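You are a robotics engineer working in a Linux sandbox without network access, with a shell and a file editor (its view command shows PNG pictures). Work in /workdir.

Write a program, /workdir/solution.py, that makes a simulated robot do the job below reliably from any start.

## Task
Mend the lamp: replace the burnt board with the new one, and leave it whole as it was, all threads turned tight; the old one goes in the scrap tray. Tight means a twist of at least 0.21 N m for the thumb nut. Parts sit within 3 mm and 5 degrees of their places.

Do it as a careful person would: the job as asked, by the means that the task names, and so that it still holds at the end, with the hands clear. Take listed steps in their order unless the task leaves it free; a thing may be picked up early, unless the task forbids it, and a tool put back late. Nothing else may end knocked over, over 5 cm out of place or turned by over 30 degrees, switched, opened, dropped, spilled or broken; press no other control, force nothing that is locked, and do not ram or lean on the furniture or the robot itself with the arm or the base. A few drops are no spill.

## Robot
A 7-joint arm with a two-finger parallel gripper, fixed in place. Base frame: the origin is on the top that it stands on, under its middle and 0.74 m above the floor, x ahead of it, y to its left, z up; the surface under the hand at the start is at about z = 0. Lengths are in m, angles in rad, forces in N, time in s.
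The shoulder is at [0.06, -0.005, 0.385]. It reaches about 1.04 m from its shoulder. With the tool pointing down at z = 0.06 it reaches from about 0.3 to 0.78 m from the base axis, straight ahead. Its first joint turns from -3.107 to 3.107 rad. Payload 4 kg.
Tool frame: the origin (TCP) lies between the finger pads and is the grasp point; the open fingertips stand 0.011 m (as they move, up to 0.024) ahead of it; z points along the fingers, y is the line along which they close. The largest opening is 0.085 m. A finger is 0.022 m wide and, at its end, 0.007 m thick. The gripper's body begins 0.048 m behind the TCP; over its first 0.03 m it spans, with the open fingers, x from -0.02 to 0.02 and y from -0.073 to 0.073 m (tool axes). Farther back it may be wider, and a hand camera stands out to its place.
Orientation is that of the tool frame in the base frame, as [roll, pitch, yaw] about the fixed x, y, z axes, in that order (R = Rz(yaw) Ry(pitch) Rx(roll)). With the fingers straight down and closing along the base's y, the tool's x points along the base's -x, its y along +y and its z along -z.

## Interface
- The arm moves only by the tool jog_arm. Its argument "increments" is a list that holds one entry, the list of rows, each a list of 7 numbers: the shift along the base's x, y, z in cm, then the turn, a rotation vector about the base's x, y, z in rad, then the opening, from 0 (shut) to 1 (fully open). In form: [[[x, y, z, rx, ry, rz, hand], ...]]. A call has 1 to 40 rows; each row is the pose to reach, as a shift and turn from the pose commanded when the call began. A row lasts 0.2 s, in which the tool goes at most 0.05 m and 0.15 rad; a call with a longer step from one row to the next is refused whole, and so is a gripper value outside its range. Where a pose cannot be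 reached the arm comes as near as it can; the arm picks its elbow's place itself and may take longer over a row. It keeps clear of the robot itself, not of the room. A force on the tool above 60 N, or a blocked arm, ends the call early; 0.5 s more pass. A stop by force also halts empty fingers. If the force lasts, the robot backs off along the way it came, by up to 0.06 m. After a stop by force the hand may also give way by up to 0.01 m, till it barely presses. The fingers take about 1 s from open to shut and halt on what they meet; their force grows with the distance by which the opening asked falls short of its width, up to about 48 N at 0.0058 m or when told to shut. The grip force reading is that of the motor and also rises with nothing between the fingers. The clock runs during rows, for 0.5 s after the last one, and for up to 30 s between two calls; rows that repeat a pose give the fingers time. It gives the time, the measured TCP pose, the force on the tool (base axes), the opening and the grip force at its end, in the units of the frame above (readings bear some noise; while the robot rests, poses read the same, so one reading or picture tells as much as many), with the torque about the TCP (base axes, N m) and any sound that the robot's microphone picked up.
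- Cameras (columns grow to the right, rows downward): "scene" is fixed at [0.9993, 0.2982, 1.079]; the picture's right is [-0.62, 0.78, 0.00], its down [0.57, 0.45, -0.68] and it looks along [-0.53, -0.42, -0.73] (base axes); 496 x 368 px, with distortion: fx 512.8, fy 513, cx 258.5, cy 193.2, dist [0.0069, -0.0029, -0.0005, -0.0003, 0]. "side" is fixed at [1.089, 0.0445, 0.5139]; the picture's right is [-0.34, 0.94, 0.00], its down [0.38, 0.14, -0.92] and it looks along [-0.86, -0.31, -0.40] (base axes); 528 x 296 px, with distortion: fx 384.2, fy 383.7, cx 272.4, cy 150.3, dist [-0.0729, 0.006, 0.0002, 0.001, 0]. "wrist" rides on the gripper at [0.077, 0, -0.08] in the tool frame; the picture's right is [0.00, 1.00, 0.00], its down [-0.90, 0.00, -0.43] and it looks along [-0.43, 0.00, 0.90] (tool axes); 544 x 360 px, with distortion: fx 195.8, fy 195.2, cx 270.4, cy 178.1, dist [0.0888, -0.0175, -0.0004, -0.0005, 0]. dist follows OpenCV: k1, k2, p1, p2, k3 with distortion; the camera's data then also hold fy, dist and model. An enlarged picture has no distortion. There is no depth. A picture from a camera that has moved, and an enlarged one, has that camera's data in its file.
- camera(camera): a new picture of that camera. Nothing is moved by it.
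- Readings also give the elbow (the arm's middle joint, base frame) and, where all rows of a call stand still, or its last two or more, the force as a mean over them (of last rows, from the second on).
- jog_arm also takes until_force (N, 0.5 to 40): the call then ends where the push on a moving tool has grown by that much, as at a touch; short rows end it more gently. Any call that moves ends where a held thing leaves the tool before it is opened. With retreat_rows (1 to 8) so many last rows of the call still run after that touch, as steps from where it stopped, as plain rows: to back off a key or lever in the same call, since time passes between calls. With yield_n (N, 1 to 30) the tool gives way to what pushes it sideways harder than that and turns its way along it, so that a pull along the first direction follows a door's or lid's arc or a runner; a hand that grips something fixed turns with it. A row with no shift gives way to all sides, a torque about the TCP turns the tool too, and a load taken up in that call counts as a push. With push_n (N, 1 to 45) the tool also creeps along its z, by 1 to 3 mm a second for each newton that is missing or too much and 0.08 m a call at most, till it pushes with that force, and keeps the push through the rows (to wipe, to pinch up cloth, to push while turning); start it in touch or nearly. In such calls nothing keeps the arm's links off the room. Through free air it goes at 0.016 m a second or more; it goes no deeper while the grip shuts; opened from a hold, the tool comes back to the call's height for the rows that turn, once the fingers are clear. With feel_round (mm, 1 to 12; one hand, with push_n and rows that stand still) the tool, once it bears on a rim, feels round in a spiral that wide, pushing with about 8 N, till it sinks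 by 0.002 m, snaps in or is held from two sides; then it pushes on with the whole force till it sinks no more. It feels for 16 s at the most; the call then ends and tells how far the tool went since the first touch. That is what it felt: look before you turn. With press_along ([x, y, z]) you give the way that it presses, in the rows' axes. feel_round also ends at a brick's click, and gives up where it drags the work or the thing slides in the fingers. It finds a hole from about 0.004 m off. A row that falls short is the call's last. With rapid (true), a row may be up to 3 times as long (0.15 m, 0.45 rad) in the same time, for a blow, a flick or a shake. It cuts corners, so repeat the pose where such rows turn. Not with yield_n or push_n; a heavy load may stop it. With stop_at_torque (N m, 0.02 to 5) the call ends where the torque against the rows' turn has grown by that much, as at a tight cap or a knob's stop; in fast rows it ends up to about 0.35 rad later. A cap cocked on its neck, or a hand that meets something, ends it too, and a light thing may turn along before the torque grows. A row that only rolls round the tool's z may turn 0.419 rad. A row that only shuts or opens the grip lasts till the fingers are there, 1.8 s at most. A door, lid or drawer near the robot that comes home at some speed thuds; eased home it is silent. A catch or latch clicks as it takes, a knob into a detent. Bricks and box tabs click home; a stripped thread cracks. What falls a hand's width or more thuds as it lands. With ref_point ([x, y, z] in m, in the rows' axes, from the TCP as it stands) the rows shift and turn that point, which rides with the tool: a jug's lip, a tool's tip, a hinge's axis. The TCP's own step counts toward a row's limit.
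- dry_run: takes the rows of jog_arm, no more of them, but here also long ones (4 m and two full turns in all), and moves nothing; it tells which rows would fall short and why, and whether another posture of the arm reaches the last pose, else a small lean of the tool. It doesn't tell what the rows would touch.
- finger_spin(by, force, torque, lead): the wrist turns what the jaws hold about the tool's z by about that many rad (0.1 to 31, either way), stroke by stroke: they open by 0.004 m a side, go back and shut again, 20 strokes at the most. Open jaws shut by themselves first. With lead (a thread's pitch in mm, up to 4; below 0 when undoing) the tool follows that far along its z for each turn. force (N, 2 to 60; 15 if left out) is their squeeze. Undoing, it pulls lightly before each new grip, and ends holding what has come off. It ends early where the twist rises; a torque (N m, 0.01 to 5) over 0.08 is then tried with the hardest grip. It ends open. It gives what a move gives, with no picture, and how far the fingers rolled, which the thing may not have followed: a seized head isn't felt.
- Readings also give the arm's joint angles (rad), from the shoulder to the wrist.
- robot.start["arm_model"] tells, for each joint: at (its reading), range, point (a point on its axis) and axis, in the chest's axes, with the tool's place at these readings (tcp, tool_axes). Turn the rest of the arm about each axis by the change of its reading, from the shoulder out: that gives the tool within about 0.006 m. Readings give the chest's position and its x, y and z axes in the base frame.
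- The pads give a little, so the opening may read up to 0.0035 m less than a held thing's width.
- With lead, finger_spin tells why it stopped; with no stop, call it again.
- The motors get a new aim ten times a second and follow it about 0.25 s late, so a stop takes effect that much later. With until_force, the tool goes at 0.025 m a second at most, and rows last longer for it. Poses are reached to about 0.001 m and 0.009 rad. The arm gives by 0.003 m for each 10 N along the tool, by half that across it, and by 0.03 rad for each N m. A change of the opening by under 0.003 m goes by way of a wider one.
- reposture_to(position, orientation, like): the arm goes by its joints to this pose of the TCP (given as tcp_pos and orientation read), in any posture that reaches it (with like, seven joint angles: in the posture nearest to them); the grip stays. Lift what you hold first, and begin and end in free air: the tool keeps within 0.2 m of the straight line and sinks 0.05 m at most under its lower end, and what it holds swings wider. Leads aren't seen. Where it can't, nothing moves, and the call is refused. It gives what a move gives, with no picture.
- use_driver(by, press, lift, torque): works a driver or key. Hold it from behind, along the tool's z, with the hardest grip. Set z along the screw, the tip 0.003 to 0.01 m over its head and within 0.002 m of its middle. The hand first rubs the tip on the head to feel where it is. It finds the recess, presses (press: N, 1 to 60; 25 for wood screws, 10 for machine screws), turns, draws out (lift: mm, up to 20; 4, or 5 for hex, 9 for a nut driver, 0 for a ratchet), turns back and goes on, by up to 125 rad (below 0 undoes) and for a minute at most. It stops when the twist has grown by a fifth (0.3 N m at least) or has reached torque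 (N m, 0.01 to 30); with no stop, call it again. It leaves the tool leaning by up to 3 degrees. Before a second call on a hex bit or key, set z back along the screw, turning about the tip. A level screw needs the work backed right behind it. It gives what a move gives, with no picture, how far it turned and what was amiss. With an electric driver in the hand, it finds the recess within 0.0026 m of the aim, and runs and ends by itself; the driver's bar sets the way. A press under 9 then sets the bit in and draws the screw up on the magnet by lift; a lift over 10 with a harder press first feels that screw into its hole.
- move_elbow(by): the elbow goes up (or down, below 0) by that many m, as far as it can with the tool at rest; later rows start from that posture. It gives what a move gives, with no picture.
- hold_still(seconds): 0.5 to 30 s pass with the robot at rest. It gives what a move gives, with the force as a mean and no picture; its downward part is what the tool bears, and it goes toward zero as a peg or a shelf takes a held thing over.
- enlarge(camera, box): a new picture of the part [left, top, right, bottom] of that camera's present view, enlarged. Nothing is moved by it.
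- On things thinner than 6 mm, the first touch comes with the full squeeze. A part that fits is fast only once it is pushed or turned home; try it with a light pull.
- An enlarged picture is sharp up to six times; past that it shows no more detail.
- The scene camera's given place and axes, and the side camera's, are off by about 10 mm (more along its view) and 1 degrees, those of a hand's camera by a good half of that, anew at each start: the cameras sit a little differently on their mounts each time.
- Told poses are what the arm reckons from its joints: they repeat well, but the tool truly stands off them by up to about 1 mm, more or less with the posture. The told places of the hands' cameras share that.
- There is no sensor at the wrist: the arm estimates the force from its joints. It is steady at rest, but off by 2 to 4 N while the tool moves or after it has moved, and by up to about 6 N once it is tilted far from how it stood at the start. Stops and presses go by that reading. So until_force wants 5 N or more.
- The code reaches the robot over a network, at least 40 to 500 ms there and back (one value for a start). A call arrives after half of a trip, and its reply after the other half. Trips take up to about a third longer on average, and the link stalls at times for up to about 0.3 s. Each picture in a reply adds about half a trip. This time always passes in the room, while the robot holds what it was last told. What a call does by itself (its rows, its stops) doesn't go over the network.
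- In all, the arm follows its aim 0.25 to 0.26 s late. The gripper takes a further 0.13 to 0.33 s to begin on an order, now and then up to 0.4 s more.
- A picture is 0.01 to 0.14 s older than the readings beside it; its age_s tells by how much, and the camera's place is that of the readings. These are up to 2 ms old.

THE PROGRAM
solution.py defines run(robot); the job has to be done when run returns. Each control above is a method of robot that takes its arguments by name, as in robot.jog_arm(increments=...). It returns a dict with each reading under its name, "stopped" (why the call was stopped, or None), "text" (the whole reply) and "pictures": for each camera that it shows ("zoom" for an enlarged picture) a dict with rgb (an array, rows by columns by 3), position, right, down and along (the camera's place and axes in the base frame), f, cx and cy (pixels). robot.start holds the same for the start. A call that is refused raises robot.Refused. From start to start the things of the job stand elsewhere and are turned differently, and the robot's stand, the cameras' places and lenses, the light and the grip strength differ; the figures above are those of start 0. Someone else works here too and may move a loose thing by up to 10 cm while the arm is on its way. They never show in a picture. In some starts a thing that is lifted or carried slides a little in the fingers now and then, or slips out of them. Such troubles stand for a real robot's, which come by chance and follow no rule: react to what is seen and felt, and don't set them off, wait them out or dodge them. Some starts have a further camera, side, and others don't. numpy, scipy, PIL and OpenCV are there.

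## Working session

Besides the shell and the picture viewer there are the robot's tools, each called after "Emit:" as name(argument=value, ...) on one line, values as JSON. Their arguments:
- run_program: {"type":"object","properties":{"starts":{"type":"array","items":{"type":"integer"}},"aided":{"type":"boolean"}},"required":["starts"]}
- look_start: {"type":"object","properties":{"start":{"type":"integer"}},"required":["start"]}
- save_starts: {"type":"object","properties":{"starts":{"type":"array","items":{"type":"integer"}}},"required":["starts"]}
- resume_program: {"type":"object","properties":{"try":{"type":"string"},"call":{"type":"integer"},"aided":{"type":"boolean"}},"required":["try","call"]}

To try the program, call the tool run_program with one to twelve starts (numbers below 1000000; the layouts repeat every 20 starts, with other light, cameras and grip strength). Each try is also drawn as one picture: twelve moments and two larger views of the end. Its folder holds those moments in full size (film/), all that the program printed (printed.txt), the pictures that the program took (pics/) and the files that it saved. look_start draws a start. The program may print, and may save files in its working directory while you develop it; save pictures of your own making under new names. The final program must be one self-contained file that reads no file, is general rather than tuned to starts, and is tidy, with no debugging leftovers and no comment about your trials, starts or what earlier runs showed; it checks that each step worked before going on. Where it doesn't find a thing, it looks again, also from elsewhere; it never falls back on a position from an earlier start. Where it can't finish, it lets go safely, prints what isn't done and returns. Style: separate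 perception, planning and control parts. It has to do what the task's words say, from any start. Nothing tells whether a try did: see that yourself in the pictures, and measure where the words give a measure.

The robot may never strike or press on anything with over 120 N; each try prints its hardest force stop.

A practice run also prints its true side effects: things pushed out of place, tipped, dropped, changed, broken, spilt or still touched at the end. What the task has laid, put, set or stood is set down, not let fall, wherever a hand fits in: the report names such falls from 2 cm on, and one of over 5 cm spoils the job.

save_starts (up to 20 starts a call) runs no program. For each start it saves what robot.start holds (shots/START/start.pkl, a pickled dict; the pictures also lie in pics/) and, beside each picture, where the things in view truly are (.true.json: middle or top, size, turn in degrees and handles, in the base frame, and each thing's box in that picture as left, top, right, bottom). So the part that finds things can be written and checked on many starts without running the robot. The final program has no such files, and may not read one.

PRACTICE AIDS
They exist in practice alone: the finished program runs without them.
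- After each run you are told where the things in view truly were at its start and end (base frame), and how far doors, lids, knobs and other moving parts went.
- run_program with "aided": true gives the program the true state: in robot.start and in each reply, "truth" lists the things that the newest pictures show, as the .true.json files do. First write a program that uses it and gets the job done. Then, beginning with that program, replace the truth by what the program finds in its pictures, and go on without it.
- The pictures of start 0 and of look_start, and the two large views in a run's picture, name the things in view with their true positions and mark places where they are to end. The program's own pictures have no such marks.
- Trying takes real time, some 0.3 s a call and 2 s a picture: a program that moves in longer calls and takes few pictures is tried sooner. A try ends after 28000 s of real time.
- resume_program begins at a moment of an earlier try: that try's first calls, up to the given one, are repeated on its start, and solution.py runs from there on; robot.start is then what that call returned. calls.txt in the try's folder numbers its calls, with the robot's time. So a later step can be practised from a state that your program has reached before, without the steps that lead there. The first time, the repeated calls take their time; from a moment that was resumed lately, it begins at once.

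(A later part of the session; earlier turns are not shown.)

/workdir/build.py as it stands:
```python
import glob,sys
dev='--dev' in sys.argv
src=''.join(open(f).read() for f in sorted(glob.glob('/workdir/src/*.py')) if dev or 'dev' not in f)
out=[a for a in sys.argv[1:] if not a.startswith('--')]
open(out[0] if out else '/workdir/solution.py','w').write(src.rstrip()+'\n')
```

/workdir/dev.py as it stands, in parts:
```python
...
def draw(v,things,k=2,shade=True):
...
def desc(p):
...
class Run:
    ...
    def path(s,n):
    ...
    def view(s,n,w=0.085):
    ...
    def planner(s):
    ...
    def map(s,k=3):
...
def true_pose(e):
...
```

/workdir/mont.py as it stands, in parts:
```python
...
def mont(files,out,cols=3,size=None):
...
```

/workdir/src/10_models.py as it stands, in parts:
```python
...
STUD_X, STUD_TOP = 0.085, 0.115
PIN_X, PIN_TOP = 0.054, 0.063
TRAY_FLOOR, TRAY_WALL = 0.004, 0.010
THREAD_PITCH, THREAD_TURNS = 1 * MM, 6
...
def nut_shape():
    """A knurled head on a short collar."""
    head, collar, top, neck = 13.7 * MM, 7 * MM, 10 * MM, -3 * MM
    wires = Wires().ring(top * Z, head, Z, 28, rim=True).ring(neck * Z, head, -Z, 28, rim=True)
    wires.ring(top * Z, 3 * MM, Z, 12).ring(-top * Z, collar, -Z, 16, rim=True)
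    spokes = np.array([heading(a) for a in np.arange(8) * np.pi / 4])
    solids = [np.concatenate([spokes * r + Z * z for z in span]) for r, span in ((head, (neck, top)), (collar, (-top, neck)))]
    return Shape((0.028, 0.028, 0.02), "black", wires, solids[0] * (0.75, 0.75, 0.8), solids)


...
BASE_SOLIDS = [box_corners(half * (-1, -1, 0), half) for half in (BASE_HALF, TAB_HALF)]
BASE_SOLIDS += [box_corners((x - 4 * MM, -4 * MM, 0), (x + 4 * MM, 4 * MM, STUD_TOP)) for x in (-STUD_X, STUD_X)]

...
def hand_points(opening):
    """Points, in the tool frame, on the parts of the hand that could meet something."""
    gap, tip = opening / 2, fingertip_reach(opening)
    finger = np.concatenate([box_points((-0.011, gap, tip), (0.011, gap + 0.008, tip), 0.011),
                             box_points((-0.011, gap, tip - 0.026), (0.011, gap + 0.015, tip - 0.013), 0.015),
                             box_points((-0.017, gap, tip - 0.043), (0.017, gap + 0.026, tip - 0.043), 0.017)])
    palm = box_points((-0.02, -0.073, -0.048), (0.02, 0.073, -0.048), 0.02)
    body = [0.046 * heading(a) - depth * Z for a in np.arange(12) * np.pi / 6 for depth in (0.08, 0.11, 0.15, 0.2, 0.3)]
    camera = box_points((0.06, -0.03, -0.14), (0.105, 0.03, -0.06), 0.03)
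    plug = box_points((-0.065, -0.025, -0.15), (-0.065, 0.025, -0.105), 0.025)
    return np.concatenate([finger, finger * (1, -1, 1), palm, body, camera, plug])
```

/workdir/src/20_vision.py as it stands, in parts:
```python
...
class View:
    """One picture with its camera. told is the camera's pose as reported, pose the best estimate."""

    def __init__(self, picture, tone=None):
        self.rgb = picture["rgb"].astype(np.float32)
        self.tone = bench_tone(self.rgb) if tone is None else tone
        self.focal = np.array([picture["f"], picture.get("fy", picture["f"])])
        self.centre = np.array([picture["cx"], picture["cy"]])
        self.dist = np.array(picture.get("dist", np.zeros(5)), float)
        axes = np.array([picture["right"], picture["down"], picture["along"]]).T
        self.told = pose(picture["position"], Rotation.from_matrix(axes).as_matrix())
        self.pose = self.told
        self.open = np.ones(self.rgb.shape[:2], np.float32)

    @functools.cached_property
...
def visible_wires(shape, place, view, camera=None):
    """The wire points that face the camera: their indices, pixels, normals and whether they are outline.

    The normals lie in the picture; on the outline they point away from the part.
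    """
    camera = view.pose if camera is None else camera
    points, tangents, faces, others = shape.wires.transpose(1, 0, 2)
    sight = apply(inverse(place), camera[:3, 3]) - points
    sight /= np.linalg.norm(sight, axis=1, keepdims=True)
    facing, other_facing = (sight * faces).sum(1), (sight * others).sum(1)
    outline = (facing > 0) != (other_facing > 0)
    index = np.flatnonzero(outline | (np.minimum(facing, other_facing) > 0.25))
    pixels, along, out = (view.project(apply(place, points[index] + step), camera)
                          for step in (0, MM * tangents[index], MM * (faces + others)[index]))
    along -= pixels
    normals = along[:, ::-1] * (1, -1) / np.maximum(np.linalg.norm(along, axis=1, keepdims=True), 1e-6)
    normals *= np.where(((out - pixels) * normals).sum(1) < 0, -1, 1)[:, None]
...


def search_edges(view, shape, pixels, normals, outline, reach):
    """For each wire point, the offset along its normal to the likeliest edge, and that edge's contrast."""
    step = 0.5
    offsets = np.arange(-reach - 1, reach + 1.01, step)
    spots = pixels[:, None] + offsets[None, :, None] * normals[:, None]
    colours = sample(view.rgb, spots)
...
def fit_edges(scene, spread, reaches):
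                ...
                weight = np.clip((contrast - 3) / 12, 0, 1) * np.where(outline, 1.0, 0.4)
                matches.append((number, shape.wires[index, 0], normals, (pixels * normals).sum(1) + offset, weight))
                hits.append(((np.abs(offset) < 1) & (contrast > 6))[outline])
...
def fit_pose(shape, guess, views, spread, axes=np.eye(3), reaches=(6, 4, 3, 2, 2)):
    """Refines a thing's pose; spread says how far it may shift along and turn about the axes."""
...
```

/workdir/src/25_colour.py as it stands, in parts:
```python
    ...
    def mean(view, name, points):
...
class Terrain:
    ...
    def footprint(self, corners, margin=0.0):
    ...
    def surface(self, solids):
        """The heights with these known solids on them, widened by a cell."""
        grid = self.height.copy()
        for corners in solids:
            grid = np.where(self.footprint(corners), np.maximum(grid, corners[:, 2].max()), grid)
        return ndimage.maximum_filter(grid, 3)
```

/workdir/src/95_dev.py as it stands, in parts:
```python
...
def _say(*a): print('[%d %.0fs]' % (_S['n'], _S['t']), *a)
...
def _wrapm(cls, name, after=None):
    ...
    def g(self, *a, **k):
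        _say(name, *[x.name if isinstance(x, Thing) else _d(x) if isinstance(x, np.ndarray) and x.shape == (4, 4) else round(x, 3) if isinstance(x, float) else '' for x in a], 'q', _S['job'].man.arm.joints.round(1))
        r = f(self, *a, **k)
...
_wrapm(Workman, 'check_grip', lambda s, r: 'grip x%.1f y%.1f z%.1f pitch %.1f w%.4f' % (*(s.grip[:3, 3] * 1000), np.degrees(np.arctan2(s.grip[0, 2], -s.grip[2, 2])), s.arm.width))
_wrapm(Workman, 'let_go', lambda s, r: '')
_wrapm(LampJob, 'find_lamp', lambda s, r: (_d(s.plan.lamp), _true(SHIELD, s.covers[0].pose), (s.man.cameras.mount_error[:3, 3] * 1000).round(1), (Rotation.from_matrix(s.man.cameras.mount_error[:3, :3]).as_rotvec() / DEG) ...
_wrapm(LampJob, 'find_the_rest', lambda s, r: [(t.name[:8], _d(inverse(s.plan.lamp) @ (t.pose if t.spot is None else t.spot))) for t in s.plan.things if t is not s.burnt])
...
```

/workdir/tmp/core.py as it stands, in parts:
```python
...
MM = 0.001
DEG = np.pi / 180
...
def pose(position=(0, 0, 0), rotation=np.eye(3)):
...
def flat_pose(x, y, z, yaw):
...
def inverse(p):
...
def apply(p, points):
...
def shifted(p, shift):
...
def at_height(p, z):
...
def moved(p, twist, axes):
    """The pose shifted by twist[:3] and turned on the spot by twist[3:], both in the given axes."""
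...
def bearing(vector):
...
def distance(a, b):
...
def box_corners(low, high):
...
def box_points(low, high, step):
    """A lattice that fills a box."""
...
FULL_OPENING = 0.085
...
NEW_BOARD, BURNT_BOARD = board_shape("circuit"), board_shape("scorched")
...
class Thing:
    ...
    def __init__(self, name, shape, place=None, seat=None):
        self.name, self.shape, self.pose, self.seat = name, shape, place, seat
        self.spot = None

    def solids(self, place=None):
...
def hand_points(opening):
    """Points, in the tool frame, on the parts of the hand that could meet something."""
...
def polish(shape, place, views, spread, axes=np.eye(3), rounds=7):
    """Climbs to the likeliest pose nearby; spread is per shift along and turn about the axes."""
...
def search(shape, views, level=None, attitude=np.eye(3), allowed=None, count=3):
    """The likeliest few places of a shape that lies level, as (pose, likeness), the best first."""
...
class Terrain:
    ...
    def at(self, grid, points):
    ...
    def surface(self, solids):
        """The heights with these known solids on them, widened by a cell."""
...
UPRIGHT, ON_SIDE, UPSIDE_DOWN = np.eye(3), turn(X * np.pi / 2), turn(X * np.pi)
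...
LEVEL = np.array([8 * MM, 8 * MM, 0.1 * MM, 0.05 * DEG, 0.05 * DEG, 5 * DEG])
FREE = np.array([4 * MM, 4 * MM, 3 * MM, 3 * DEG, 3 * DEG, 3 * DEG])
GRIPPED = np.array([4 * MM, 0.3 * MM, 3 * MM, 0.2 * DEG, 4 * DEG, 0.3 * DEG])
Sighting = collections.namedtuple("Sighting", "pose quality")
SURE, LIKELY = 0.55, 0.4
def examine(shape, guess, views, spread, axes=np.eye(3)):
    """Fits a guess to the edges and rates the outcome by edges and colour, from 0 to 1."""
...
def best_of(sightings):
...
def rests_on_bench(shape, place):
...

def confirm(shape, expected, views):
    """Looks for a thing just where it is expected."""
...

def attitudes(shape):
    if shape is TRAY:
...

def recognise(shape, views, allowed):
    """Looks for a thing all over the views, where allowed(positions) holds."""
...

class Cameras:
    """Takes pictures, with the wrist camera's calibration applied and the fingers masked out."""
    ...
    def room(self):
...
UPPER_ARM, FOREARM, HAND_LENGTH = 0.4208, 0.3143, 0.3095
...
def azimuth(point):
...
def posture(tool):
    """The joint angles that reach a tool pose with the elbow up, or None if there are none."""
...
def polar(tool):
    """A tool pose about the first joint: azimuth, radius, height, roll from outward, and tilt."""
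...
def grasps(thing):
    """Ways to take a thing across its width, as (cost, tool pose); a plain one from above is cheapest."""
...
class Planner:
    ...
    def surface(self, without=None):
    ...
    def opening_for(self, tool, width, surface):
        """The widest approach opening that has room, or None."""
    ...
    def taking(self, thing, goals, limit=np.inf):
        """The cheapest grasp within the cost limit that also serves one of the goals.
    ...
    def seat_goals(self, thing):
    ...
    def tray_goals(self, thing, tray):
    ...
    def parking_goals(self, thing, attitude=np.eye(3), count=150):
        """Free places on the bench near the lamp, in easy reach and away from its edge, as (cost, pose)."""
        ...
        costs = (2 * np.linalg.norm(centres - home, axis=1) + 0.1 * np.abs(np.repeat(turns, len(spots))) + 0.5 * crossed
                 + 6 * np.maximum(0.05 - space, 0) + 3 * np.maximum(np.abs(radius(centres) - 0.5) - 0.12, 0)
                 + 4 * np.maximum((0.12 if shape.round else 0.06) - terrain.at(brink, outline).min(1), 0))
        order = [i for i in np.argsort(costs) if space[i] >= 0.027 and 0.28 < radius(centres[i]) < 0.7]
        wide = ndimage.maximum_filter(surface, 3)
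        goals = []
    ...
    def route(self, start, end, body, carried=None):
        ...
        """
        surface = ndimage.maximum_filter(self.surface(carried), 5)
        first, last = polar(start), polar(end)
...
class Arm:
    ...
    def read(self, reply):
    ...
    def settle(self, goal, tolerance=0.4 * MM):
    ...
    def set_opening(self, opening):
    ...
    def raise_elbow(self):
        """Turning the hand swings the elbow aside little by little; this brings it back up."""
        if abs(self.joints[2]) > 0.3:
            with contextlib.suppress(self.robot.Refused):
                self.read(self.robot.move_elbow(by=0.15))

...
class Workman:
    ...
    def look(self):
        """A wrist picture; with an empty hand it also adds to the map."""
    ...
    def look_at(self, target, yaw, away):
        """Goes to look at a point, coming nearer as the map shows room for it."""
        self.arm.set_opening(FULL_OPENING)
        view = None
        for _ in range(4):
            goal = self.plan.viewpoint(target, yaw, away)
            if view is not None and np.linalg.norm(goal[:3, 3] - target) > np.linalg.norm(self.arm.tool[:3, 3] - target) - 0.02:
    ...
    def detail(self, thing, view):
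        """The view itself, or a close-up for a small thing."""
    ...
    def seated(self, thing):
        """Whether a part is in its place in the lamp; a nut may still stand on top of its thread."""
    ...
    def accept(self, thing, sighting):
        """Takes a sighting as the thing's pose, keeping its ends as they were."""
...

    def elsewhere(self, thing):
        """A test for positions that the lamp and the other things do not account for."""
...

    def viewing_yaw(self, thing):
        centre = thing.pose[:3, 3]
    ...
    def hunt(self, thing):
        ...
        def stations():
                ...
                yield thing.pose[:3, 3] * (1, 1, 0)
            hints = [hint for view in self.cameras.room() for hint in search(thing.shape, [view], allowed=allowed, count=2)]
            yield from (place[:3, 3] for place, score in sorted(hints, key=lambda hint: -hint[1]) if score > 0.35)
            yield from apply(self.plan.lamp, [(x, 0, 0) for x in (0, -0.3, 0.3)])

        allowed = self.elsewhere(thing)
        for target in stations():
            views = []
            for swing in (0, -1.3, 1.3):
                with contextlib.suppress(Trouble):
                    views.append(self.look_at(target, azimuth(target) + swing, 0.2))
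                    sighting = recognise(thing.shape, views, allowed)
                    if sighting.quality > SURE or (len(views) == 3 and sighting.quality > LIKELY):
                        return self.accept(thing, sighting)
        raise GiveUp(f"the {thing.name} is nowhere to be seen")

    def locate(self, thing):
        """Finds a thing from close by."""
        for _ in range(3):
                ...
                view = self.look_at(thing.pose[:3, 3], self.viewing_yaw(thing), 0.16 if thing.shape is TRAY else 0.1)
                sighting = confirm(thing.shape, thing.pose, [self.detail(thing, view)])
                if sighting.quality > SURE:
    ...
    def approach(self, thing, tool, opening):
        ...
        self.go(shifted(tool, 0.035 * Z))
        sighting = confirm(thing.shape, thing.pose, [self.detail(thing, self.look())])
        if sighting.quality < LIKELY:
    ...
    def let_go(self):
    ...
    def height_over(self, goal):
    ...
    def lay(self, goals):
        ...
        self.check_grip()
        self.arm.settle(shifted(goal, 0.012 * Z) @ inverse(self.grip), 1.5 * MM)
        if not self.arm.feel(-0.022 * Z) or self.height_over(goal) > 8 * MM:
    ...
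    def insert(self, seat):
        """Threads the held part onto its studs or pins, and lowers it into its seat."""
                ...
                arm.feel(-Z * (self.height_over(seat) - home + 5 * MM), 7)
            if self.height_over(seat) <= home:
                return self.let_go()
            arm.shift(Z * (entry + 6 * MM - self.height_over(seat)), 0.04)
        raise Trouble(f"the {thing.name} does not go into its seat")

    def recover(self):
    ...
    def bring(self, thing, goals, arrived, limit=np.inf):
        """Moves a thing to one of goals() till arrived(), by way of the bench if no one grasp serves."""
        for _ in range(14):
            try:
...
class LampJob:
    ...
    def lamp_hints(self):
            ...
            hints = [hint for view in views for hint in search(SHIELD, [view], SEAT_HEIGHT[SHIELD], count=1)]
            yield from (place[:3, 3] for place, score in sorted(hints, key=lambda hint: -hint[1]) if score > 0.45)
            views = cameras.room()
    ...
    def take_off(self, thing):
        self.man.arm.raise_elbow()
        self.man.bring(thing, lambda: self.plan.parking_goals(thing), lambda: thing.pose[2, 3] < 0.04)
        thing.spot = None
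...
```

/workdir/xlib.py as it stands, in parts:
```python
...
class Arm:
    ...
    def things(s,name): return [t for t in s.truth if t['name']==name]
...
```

View /workdir/tmp/m.png

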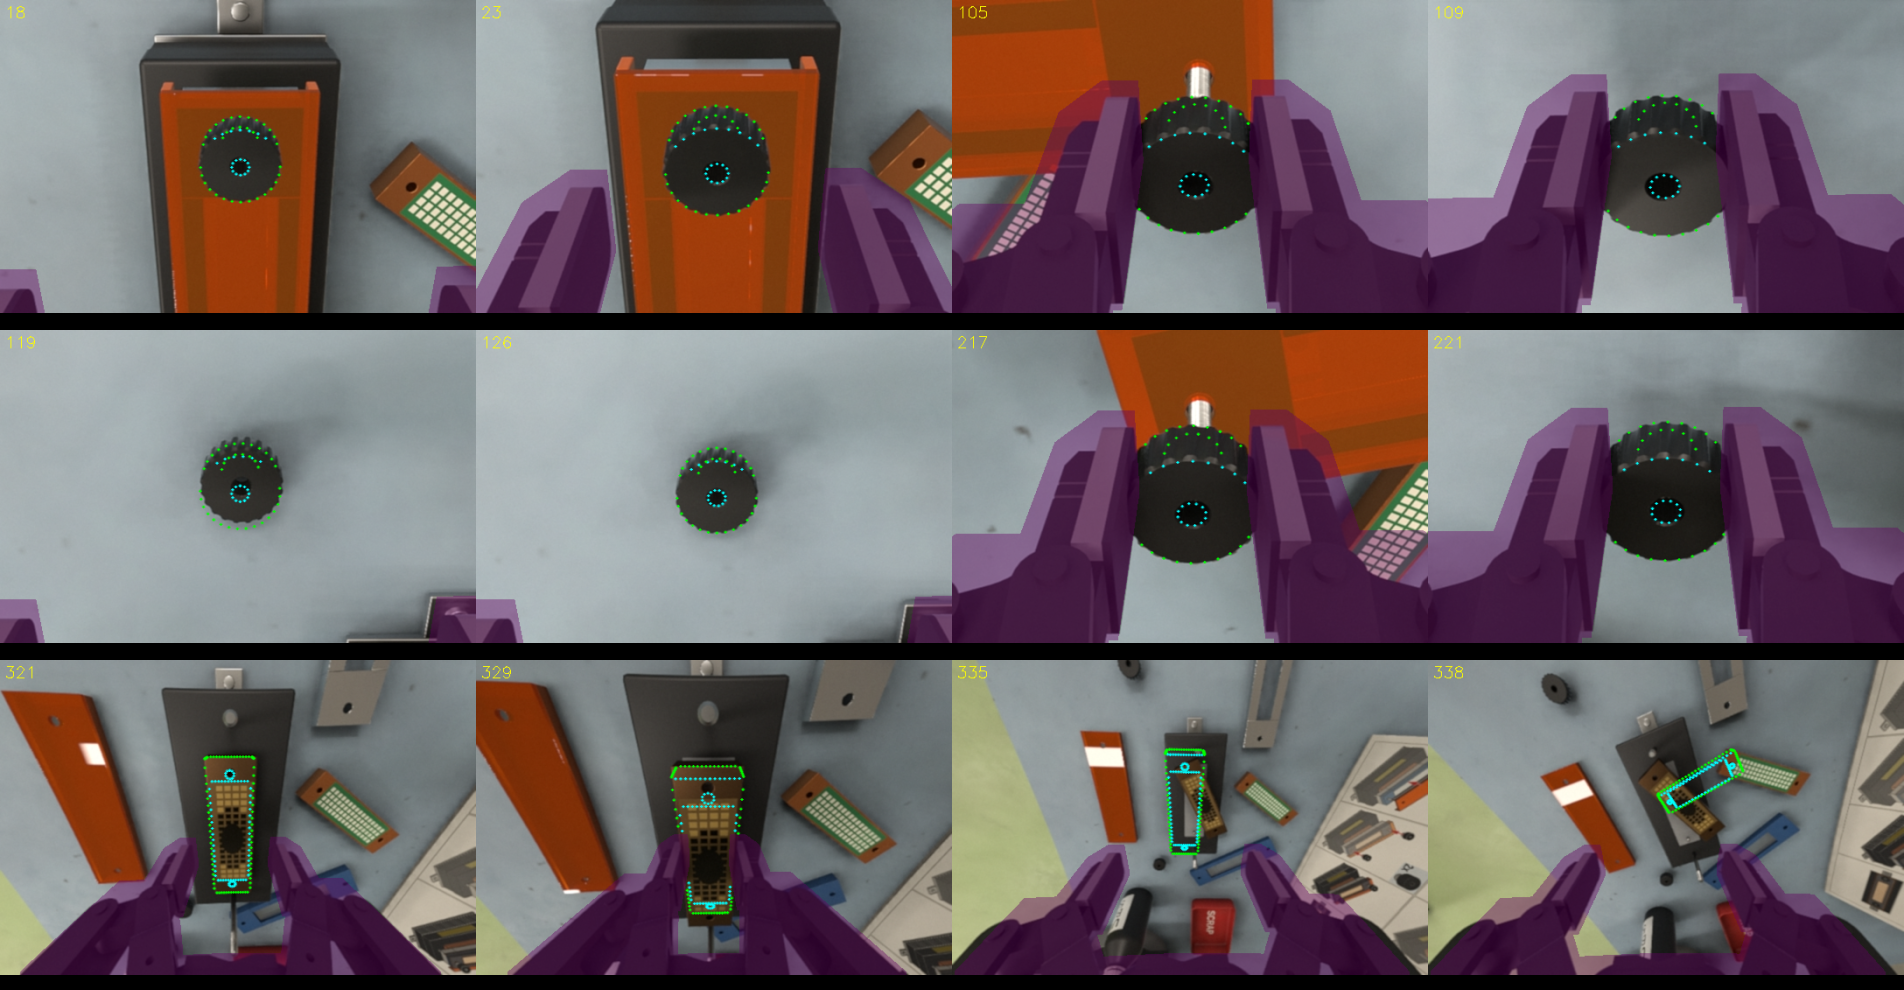

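```bash
cd /workdir; cat > t6.py <<'E'
from dev import *
ims=[]
for r in sys.argv[1:]:
    R=Run(r); ims.append(R.map(2))
mont(ims,'tmp/m.png',3 if len(ims)<10 else 4,(620,474) if len(ims)<10 else (476,364))
E
python3 t6.py 013_start0 013_start2 013_start8; python3 - <<'E'
import os; os.chdir('/workdir')
import sys; sys.path.insert(0,'.')
from dev import *
for r in ('013_start2','013_start8'):
    R=Run(r); P=R.planner(); b=P.things[5]; tray=P.things[7]; print(desc(tray.pose)); b.pose=b.seat
    S=P.surface(b); goals=P.tray_goals(b,tray); n=0
    for c,tool in sorted(grasps(b),key=lambda g:g[0]):
        for gc,g in goals[:2]:
            e=g@inverse(b.pose)@tool
            if posture(e) is not None and posture(shifted(e,.04*Z)) is not None and n<5:
                n+=1; pts=apply(e,hand_points(0.048)); h=pts[:,2]-P.terrain.at(S,pts); print(round(c,2),P.opening_for(tool,.036,S),h.min().round(4),hand_points(0.048)[h.argmin()],P.terrain.at(P.terrain.height,pts[h.argmin()]))
E
```

```text
p=[779.52 190.78  14.97] yaw=0.19 tilt=0.00
0.17 0.057999999999999996 -0.0091 [-0.011   0.039   0.0082] 0.0
0.17 None -0.0091 [-0.011   0.039   0.0082] 0.0
0.35 0.057999999999999996 -0.0097 [-0.011   0.039   0.0082] 0.0
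0.35 None -0.0097 [-0.011   0.039   0.0082] 0.0
0.35 0.057999999999999996 -0.0091 [-0.011   0.039   0.0082] 0.0
p=[700.98 545.03  14.97] yaw=-135.61 tilt=0.00
0.49 0.057999999999999996 -0.0106 [-0.011   0.039   0.0082] 0.0
0.49 None -0.0106 [-0.011   0.039   0.0082] 0.0
0.53 0.057999999999999996 -0.0097 [-0.011   0.039   0.0082] 0.0
0.53 None -0.0097 [-0.011   0.039   0.0082] 0.0
0.63 0.057999999999999996 -0.0117 [-0.011   0.039   0.0082] 0.0
```

View /workdir/tmp/m.png

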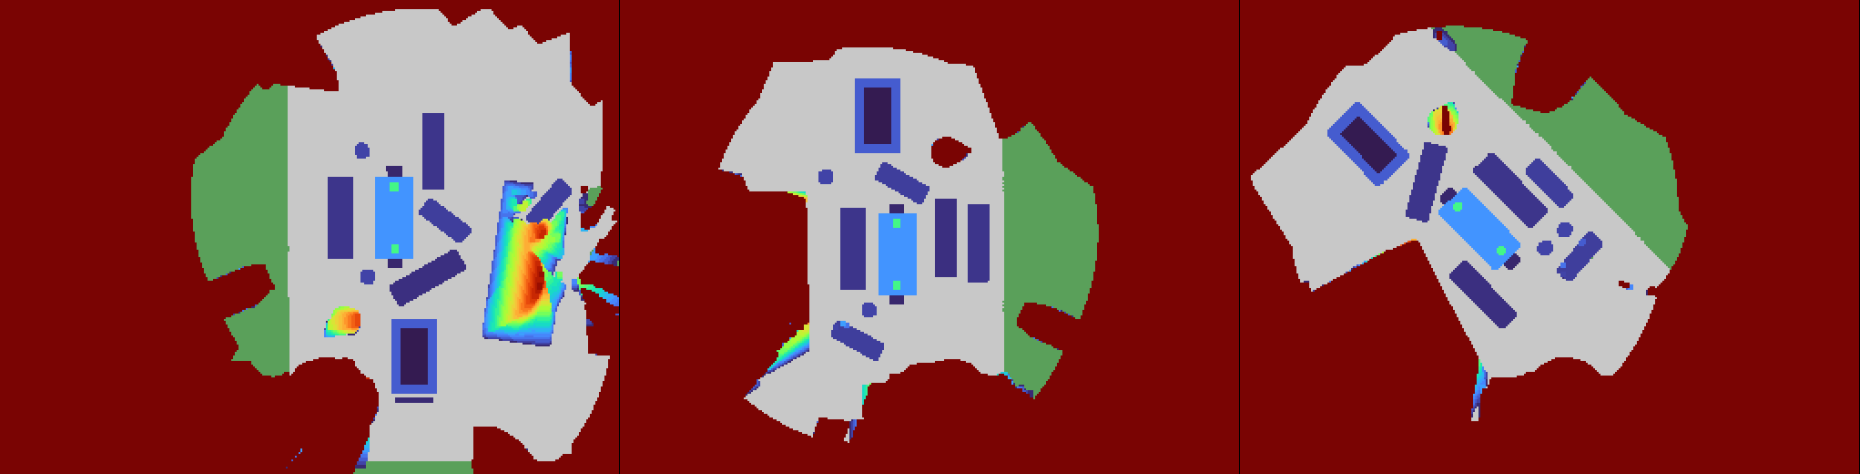

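```bash
cd /workdir; python3 - <<'E'
p='/workdir/src/10_models.py'; s=open(p).read()
s=s.replace("TRAY_FLOOR, TRAY_WALL = 0.004, 0.010","TRAY_FLOOR, TRAY_WALL = 0.004, 0.006\nNUT_HEAD, NUT_NECK = 13.7 * MM, -3 * MM")
s=s.replace("head, collar, top, neck = 13.7 * MM, 7 * MM, 10 * MM, -3 * MM","head, collar, top, neck = NUT_HEAD, 7 * MM, 10 * MM, NUT_NECK")
s=s.replace("box_corners((x - 4 * MM, -4 * MM, 0), (x + 4 * MM, 4 * MM, STUD_TOP))","box_corners((x - 8 * MM, -8 * MM, 0), (x + 8 * MM, 8 * MM, STUD_TOP))")
s=s.replace("for a in np.arange(12) * np.pi / 6 for depth in (0.08, 0.11, 0.15, 0.2, 0.3)]","for a in np.arange(16) * np.pi / 8 for depth in (0.08, 0.095, 0.11, 0.13, 0.15, 0.2, 0.3)]")
s=s.replace("palm = box_points((-0.02, -0.073, -0.048), (0.02, 0.073, -0.048), 0.02)","palm = box_points((-0.02, -0.073, -0.064), (0.02, 0.073, -0.048), 0.02)")
open(p,'w').write(s)
p='/workdir/src/25_colour.py'; s=open(p).read()
s=s.replace('''        """The heights with these known solids on them, widened by a cell."""
        grid = self.height.copy()
        for corners in solids:
            grid = np.where(self.footprint(corners), np.maximum(grid, corners[:, 2].max()), grid)
        return ndimage.maximum_filter(grid, 3)''','''        """The heights, widened by a cell, with these known solids on them."""
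        grid = ndimage.maximum_filter(self.height, 3)
        for corners in solids:
            under = self.footprint(corners)
            grid[under] = np.maximum(grid[under], corners[:, 2].max())
        return grid''')
open(p,'w').write(s)
p='/workdir/src/20_vision.py'; s=open(p).read()
s=s.replace('''    index = np.flatnonzero(outline | (np.minimum(facing, other_facing) > 0.25))
''','''    visible = outline | (np.minimum(facing, other_facing) > 0.25)
    if shape.round:
        run = (NUT_NECK - points[:, 2]) / (sight[:, 2] + 1e-9)
        under_head = np.linalg.norm((points + run[:, None] * sight)[:, :2], axis=1) < NUT_HEAD + 1 * MM
        visible &= ~((points[:, 2] < NUT_NECK - 1 * MM) & (run > 0) & under_head)
    index = np.flatnonzero(visible)
''')
s=s.replace('''    step = 0.5
    offsets = np.arange(-reach - 1, reach + 1.01, step)
    spots = pixels[:, None] + offsets[None, :, None] * normals[:, None]''','''    step = 0.5
    offsets = np.arange(-reach - 1, reach + 1.01, step)
    spots = pixels[:, None] + view.grain * offsets[None, :, None] * normals[:, None]''')
s=s.replace('''    """For each wire point, the offset along its normal to the likeliest edge, and that edge's contrast."""''','''    """For each wire point, the offset (in grains) along its normal to the likeliest edge, and that edge's contrast."""''')
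s=s.replace('''                matches.append((number, shape.wires[index, 0], normals, (pixels * normals).sum(1) + offset, weight))''','''                normals = normals / view.grain
                matches.append((number, shape.wires[index, 0], normals, (pixels * normals).sum(1) + offset, weight))''')
s=s.replace('''        self.pose = self.told
''','''        self.pose = self.told
        self.grain = max(1.0, self.focal[0] / 300)
''')
s=s.replace('''    """One picture with its camera. told is the camera's pose as reported, pose the best estimate."""''','''    """One picture with its camera. told is the camera's pose as reported, pose the best estimate.

    Edges are sought in steps of grain pixels, so that a close-up is searched about as far as a plain picture.
    """''')
open(p,'w').write(s)
E
cat > t7.py <<'E'
from dev import *
data=[]
for r in ('013_start0','013_start2','013_start8'):
    R=Run(r)
    for e in R.log:
        if e[2]=='NUT' and e[1]!='recognise':
            t=true_pose(e)
            if t: data.append((e,R.view(e[0],e[6]),np.array(t['centre'])))
for head,neck in ((13.7,-3),(13.5,-3),(13.3,-3),(13.5,-2),(13.7,-2),(13.5,-1),(13.5,-4),(13.9,-2)):
    core.NUT_HEAD,core.NUT_NECK=head*MM,neck*MM; N=core.nut_shape(); out={}
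    for e,v,c in data:
        g=flat_pose(*c,0); p,s=fit_pose(N,g,[v],[.003,.003,.004,.002,.002,.002]); d=v.tool[:3,:3].T@(p[:3,3]-c)*1000
        out.setdefault(e[1][:4]+('L' if c[2]>.05 else 'B'),[]).append((d[0],d[2],s))
    print(head,neck,' | '.join('%s x%.1f z%.1f±%.1f s%.2f'%(k,*np.mean(v,0)[:2],np.std(v,0)[1],np.mean(v,0)[2]) for k,v in out.items()))
E
python3 t7.py
```

```text
13.7 -3 confL x-0.3 z0.1±0.5 s0.92 | findL x-1.5 z0.8±0.2 s0.90 | findB x-1.7 z1.2±0.3 s0.89 | confB x-0.2 z-0.2±0.2 s0.90
13.5 -3 confL x0.4 z-1.2±0.6 s0.90 | findL x-0.7 z-0.1±0.2 s0.87 | findB x-0.9 z0.3±0.3 s0.90 | confB x0.5 z-1.7±0.2 s0.90
13.3 -3 confL x1.1 z-2.5±0.6 s0.88 | findL x0.0 z-1.0±0.2 s0.87 | findB x-0.1 z-0.6±0.4 s0.89 | confB x1.1 z-3.1±0.3 s0.91
13.5 -2 confL x0.9 z-1.9±0.5 s0.92 | findL x0.1 z-0.8±0.2 s0.95 | findB x0.1 z-0.5±0.2 s0.88 | confB x0.7 z-2.0±0.3 s0.91
13.7 -2 confL x0.4 z-0.8±0.5 s0.95 | findL x-0.7 z0.1±0.2 s0.96 | findB x-0.6 z0.2±0.2 s0.92 | confB x0.1 z-0.7±0.2 s0.92
13.5 -1 confL x1.7 z-2.9±0.4 s0.96 | findL x1.4 z-1.9±0.4 s0.92 | findB x1.8 z-2.0±0.2 s0.95 | confB x0.6 z-1.9±0.4 s0.85
13.5 -4 confL x-0.0 z-0.5±0.6 s0.86 | findL x-1.8 z0.8±0.5 s0.82 | findB x-1.9 z1.2±0.2 s0.82 | confB x0.2 z-1.3±0.3 s0.90
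13.9 -2 confL x-0.2 z0.4±0.4 s0.97 | findL x-1.5 z1.0±0.3 s0.96 | findB x-1.2 z1.0±0.2 s0.93 | confB x-0.4 z0.5±0.3 s0.91
```

```bash
cd /workdir; python3 - <<'E'
def sub(p,a,b,n=1):
    s=open(p).read(); assert a in s,(p,a); open(p,'w').write(s.replace(a,b))
M,R,P,C,J=['/workdir/src/'+x+'.py' for x in ('10_models','30_recognise','40_planning','50_control','70_job')]
sub(M,"13.7 * MM, -3 * MM","13.75 * MM, -2 * MM")
sub(M,"        self.spot = None\n","        self.spot, self.handled = None, False\n")
s=open(R).read()
i=s.index('def confirm('); j=s.index('def attitudes(')
s=s[:i]+'''def confirm(shape, expected, views, level):
    """Looks for a thing just where it is expected; level says that its height and tilt should be as expected."""
    sighting = examine(shape, expected, views, LEVEL if level else FREE / 2)
    if sighting.quality < 0.75:
        other = examine(shape, expected, views, FREE)
        sighting = other if other.quality > sighting.quality + 0.15 else sighting
    return sighting


'''+s[j:]
i=s.index('def recognise('); j=s.index('class Cameras')
s=s[:i]+'''def recognise(shape, views, allowed, anyhow=False):
    """Looks for a thing flat on the bench where allowed(positions) holds; with anyhow, also propped or raised."""
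    def rated(sighting, attitude, share):
        return Sighting(sighting.pose, sighting.quality * share * (1 if attitude is UPRIGHT else 0.96))

    sightings = [rated(examine(shape, place, views, LEVEL), attitude, 1)
                 for attitude in attitudes(shape) for place, _ in search(shape, views, None, attitude, allowed, 2)]
    if anyhow and best_of(sightings).quality < 0.8:
        for attitude, level in itertools.product(attitudes(shape), (0.015, 0.04, 0.068, 0.095, 0.12)):
            for place, _ in search(shape, views, level, attitude, allowed, 1):
                place, score = polish(shape, place, views, [0.008, 0.008, 0.012, 0.25, 0.25, 0.1], rounds=10)
                if score > 0.25:
                    place = examine(shape, place, views, 2 * FREE).pose
                    sightings.append(rated(examine(shape, place, views, FREE), attitude, 0.92))
    return best_of(sightings)


def find_in_hand(shape, expected, view, tool):
    """Looks for a held thing, which may have slid along the pads or swung between them."""
    axes = tool[:3, :3]
    sighting = examine(shape, expected, [view], GRIPPED * ((1, 1, 0.05, 1, 0.1, 1) if shape.round else 1), axes)
    if sighting.quality < 0.8 or distance(sighting.pose, expected) > 2 * MM:
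        guesses = [polish(shape, expected, [view], 2.5 * GRIPPED, axes)[0]]
        guesses += [moved(expected, np.array([x, 0, z, 0, swing, 0]), axes)
                    for x, z, swing in itertools.product((-6 * MM, 0, 6 * MM), (0, 5 * MM), (-8 * DEG, 0, 8 * DEG))]
        other = best_of(examine(shape, guess, [view], GRIPPED, axes) for guess in guesses)
        sighting = other if other.quality > sighting.quality + 0.05 else sighting
    return sighting


'''+s[j:]
open(R,'w').write(s)
sub(P,"space[i] >= 0.027","space[i] >= 0.032")
sub(P,"6 * np.maximum(0.05 - space, 0)","6 * np.maximum(0.055 - space, 0)")
sub(P,"wide = ndimage.maximum_filter(surface, 3)","wide = ndimage.maximum_filter(surface, 5)")
sub(P,"surface = ndimage.maximum_filter(self.surface(carried), 5)","surface = ndimage.maximum_filter(self.surface(carried), 7)")
sub(C,'''        if abs(self.joints[2]) > 0.3:
            with contextlib.suppress(self.robot.Refused):
                self.read(self.robot.move_elbow(by=0.15))''','''        upright = posture(self.tool)
        if upright and abs(self.joints[2] + 0.45 * polar(self.tool)[3]) > 0.6:
            with contextlib.suppress(self.robot.Refused):
                self.read(self.robot.move_elbow(by=float(0.9 * UPPER_ARM * (np.cos(upright[1]) - np.cos(self.joints[1])))))''')
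sub(J,"        self.man.arm.raise_elbow()\n","")
sub(J,'''        self.arm.set_opening(FULL_OPENING)
        view = None
''','''        self.arm.set_opening(FULL_OPENING)
        self.arm.raise_elbow()
        view = None
''')
s=open(J).read()
i=s.index('    def elsewhere('); j=s.index('    def viewing_yaw(')
s=s[:i]+'''    def elsewhere(self, thing, mapped=True):
        """A test for positions on the bench that no other thing of the same colour accounts for."""
        terrain = self.plan.terrain
        near_bench = ndimage.maximum_filter(terrain.bench, 13)

        def allowed(positions):
            free = terrain.at(near_bench, positions) | (not mapped)
            for other in self.plan.things:
                if other is not thing and other.pose is not None and other.shape.tint == thing.shape.tint:
                    free &= np.linalg.norm(positions - other.pose[:3, 3], axis=1) > 0.017
            return free
        return allowed

    def confirm(self, thing, view):
        level = thing.pose[2, 2] > np.cos(0.2 * DEG) or rests_on_bench(thing.shape, thing.pose)
        on_thread = thing.shape.round and thing.handled and self.seated(thing)
        return confirm(thing.shape, thing.pose, [self.detail(thing, view)], level and not on_thread)

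'''+s[j:]
s=s.replace('''            hints = [hint for view in self.cameras.room() for hint in search(thing.shape, [view], allowed=allowed, count=2)]''','''            allowed = self.elsewhere(thing, mapped=False)
            hints = [hint for view in self.cameras.room() for hint in search(thing.shape, [view], allowed=allowed, count=1)]''')
s=s.replace("if score > 0.35)","if score > 0.45)")
s=s.replace('''        allowed = self.elsewhere(thing)
        for target in stations():
            views = []
            for swing in (0, -1.3, 1.3):
                with contextlib.suppress(Trouble):
                    views.append(self.look_at(target, azimuth(target) + swing, 0.2))
                    sighting = recognise(thing.shape, views, allowed)
                    if sighting.quality > SURE or (len(views) == 3 and sighting.quality > LIKELY):
                        return self.accept(thing, sighting)
''','''        for target in stations():
            views = []
            for swing in (-1.3, 0, 1.3):
                with contextlib.suppress(Trouble):
                    views.append(self.look_at(target, azimuth(target) + swing, 0.22))
            sighting = recognise(thing.shape, views, self.elsewhere(thing), anyhow=thing.handled) if views else best_of([])
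            if sighting.quality > SURE:
                return self.accept(thing, sighting)
''')
s=s.replace("sighting = confirm(thing.shape, thing.pose, [self.detail(thing, view)])","sighting = self.confirm(thing, view)")
s=s.replace("sighting = confirm(thing.shape, thing.pose, [self.detail(thing, self.look())])","sighting = self.confirm(thing, self.look())")
s=s.replace('''        self.accept(thing, sighting)
        tool = pose(at_height''','''        self.accept(thing, sighting)
        if not thing.handled and self.seated(thing) and not thing.shape.face:
            thing.seat = flat_pose(*thing.pose[:2, 3], thing.seat[2, 3], bearing(thing.pose[:3, 0]))
        thing.handled = True
        tool = pose(at_height''')
s=s.replace('''        self.arm.settle(shifted(goal, 0.012 * Z) @ inverse(self.grip), 1.5 * MM)''','''        self.arm.settle(shifted(goal, 0.012 * Z) @ inverse(self.grip), 2.5 * MM)''')
s=s.replace('''            if self.height_over(seat) <= home:
                return self.let_go()
''','''            if self.height_over(seat) <= home:
                self.let_go()
                thing.pose = at_height(seat, thing.pose[2, 3] if thing.shape.round else seat[2, 3])
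                return
''')
s=s.replace("        for _ in range(14):","        for _ in range(8):")
open(J,'w').write(s)
sub('/workdir/src/95_dev.py',"_wrapm(Workman, 'let_go', lambda s, r: '')\n","")
sub('/workdir/src/95_dev.py',"        _say(name, *[x.name","        if name != 'check_grip': _say(name, *[x.name")
E
python3 build.py --dev; cat > t8.py <<'E'
from dev import *
R=Run('013_start0'); P=R.planner()
views=[R.view(n) for n in (338,341,344)]
t=time.time(); s=recognise(BURNT_BOARD,views,lambda p:np.linalg.norm(p[:,:2]-(.49,-.325),axis=1)>.02,True); print(desc(s.pose),s.quality,time.time()-t)
mont([draw(v,[(BURNT_BOARD,s.pose)],2)[:500,200:900] for v in views],'tmp/m.png',3)
for r in ('013_start2','013_start8'):
    R=Run(r); P=R.planner(); b=P.things[5]; tray=P.things[7]; b.pose=b.seat
    t=time.time(); g=P.taking(b,P.tray_goals(b,tray)); print(g and (desc(g[0]),g[1]),time.time()-t)
    n=P.things[6]; t=time.time(); g=P.taking(n,P.seat_goals(n),0.4); print(g and (desc(g[0]),g[1]),time.time()-t)
    t=time.time(); P.parking_goals(n); print(time.time()-t)
E
python3 t8.py
```

```text
p=[ 509.28 -199.28   69.25] yaw=24.26 tilt=6.27 0.7046031746031747 21.534409999847412
('p=[396.55 136.86  81.9 ] yaw=0.13 tilt=170.00', np.float64(0.057999999999999996)) 0.04616212844848633
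('p=[163.75 245.69  25.35] yaw=61.61 tilt=180.00', np.float64(0.057999999999999996)) 0.01667952537536621
0.11714720726013184
('p=[463.84 233.3   82.85] yaw=44.48 tilt=152.00', np.float64(0.057999999999999996)) 0.08544492721557617
('p=[393.85 -37.01  25.34] yaw=-40.10 tilt=180.00', np.float64(0.057999999999999996)) 0.014584541320800781
0.1036374568939209
```

```bash
cd /workdir && ls && wc -l src/*.py
```

```text
__pycache__
build.py
dev.py
mont.py
pics
runs
shots
solution.py
src
start0
t1.py
t2.py
t3.py
t4.py
t5.py
t6.py
t7.py
t8.py
tmp
xlib.py
  124 src/00_head.py
  192 src/10_models.py
  194 src/20_vision.py
  174 src/25_colour.py
  106 src/30_recognise.py
  233 src/40_planning.py
   99 src/50_control.py
  453 src/70_job.py
   60 src/95_dev.py
 1635 total
```

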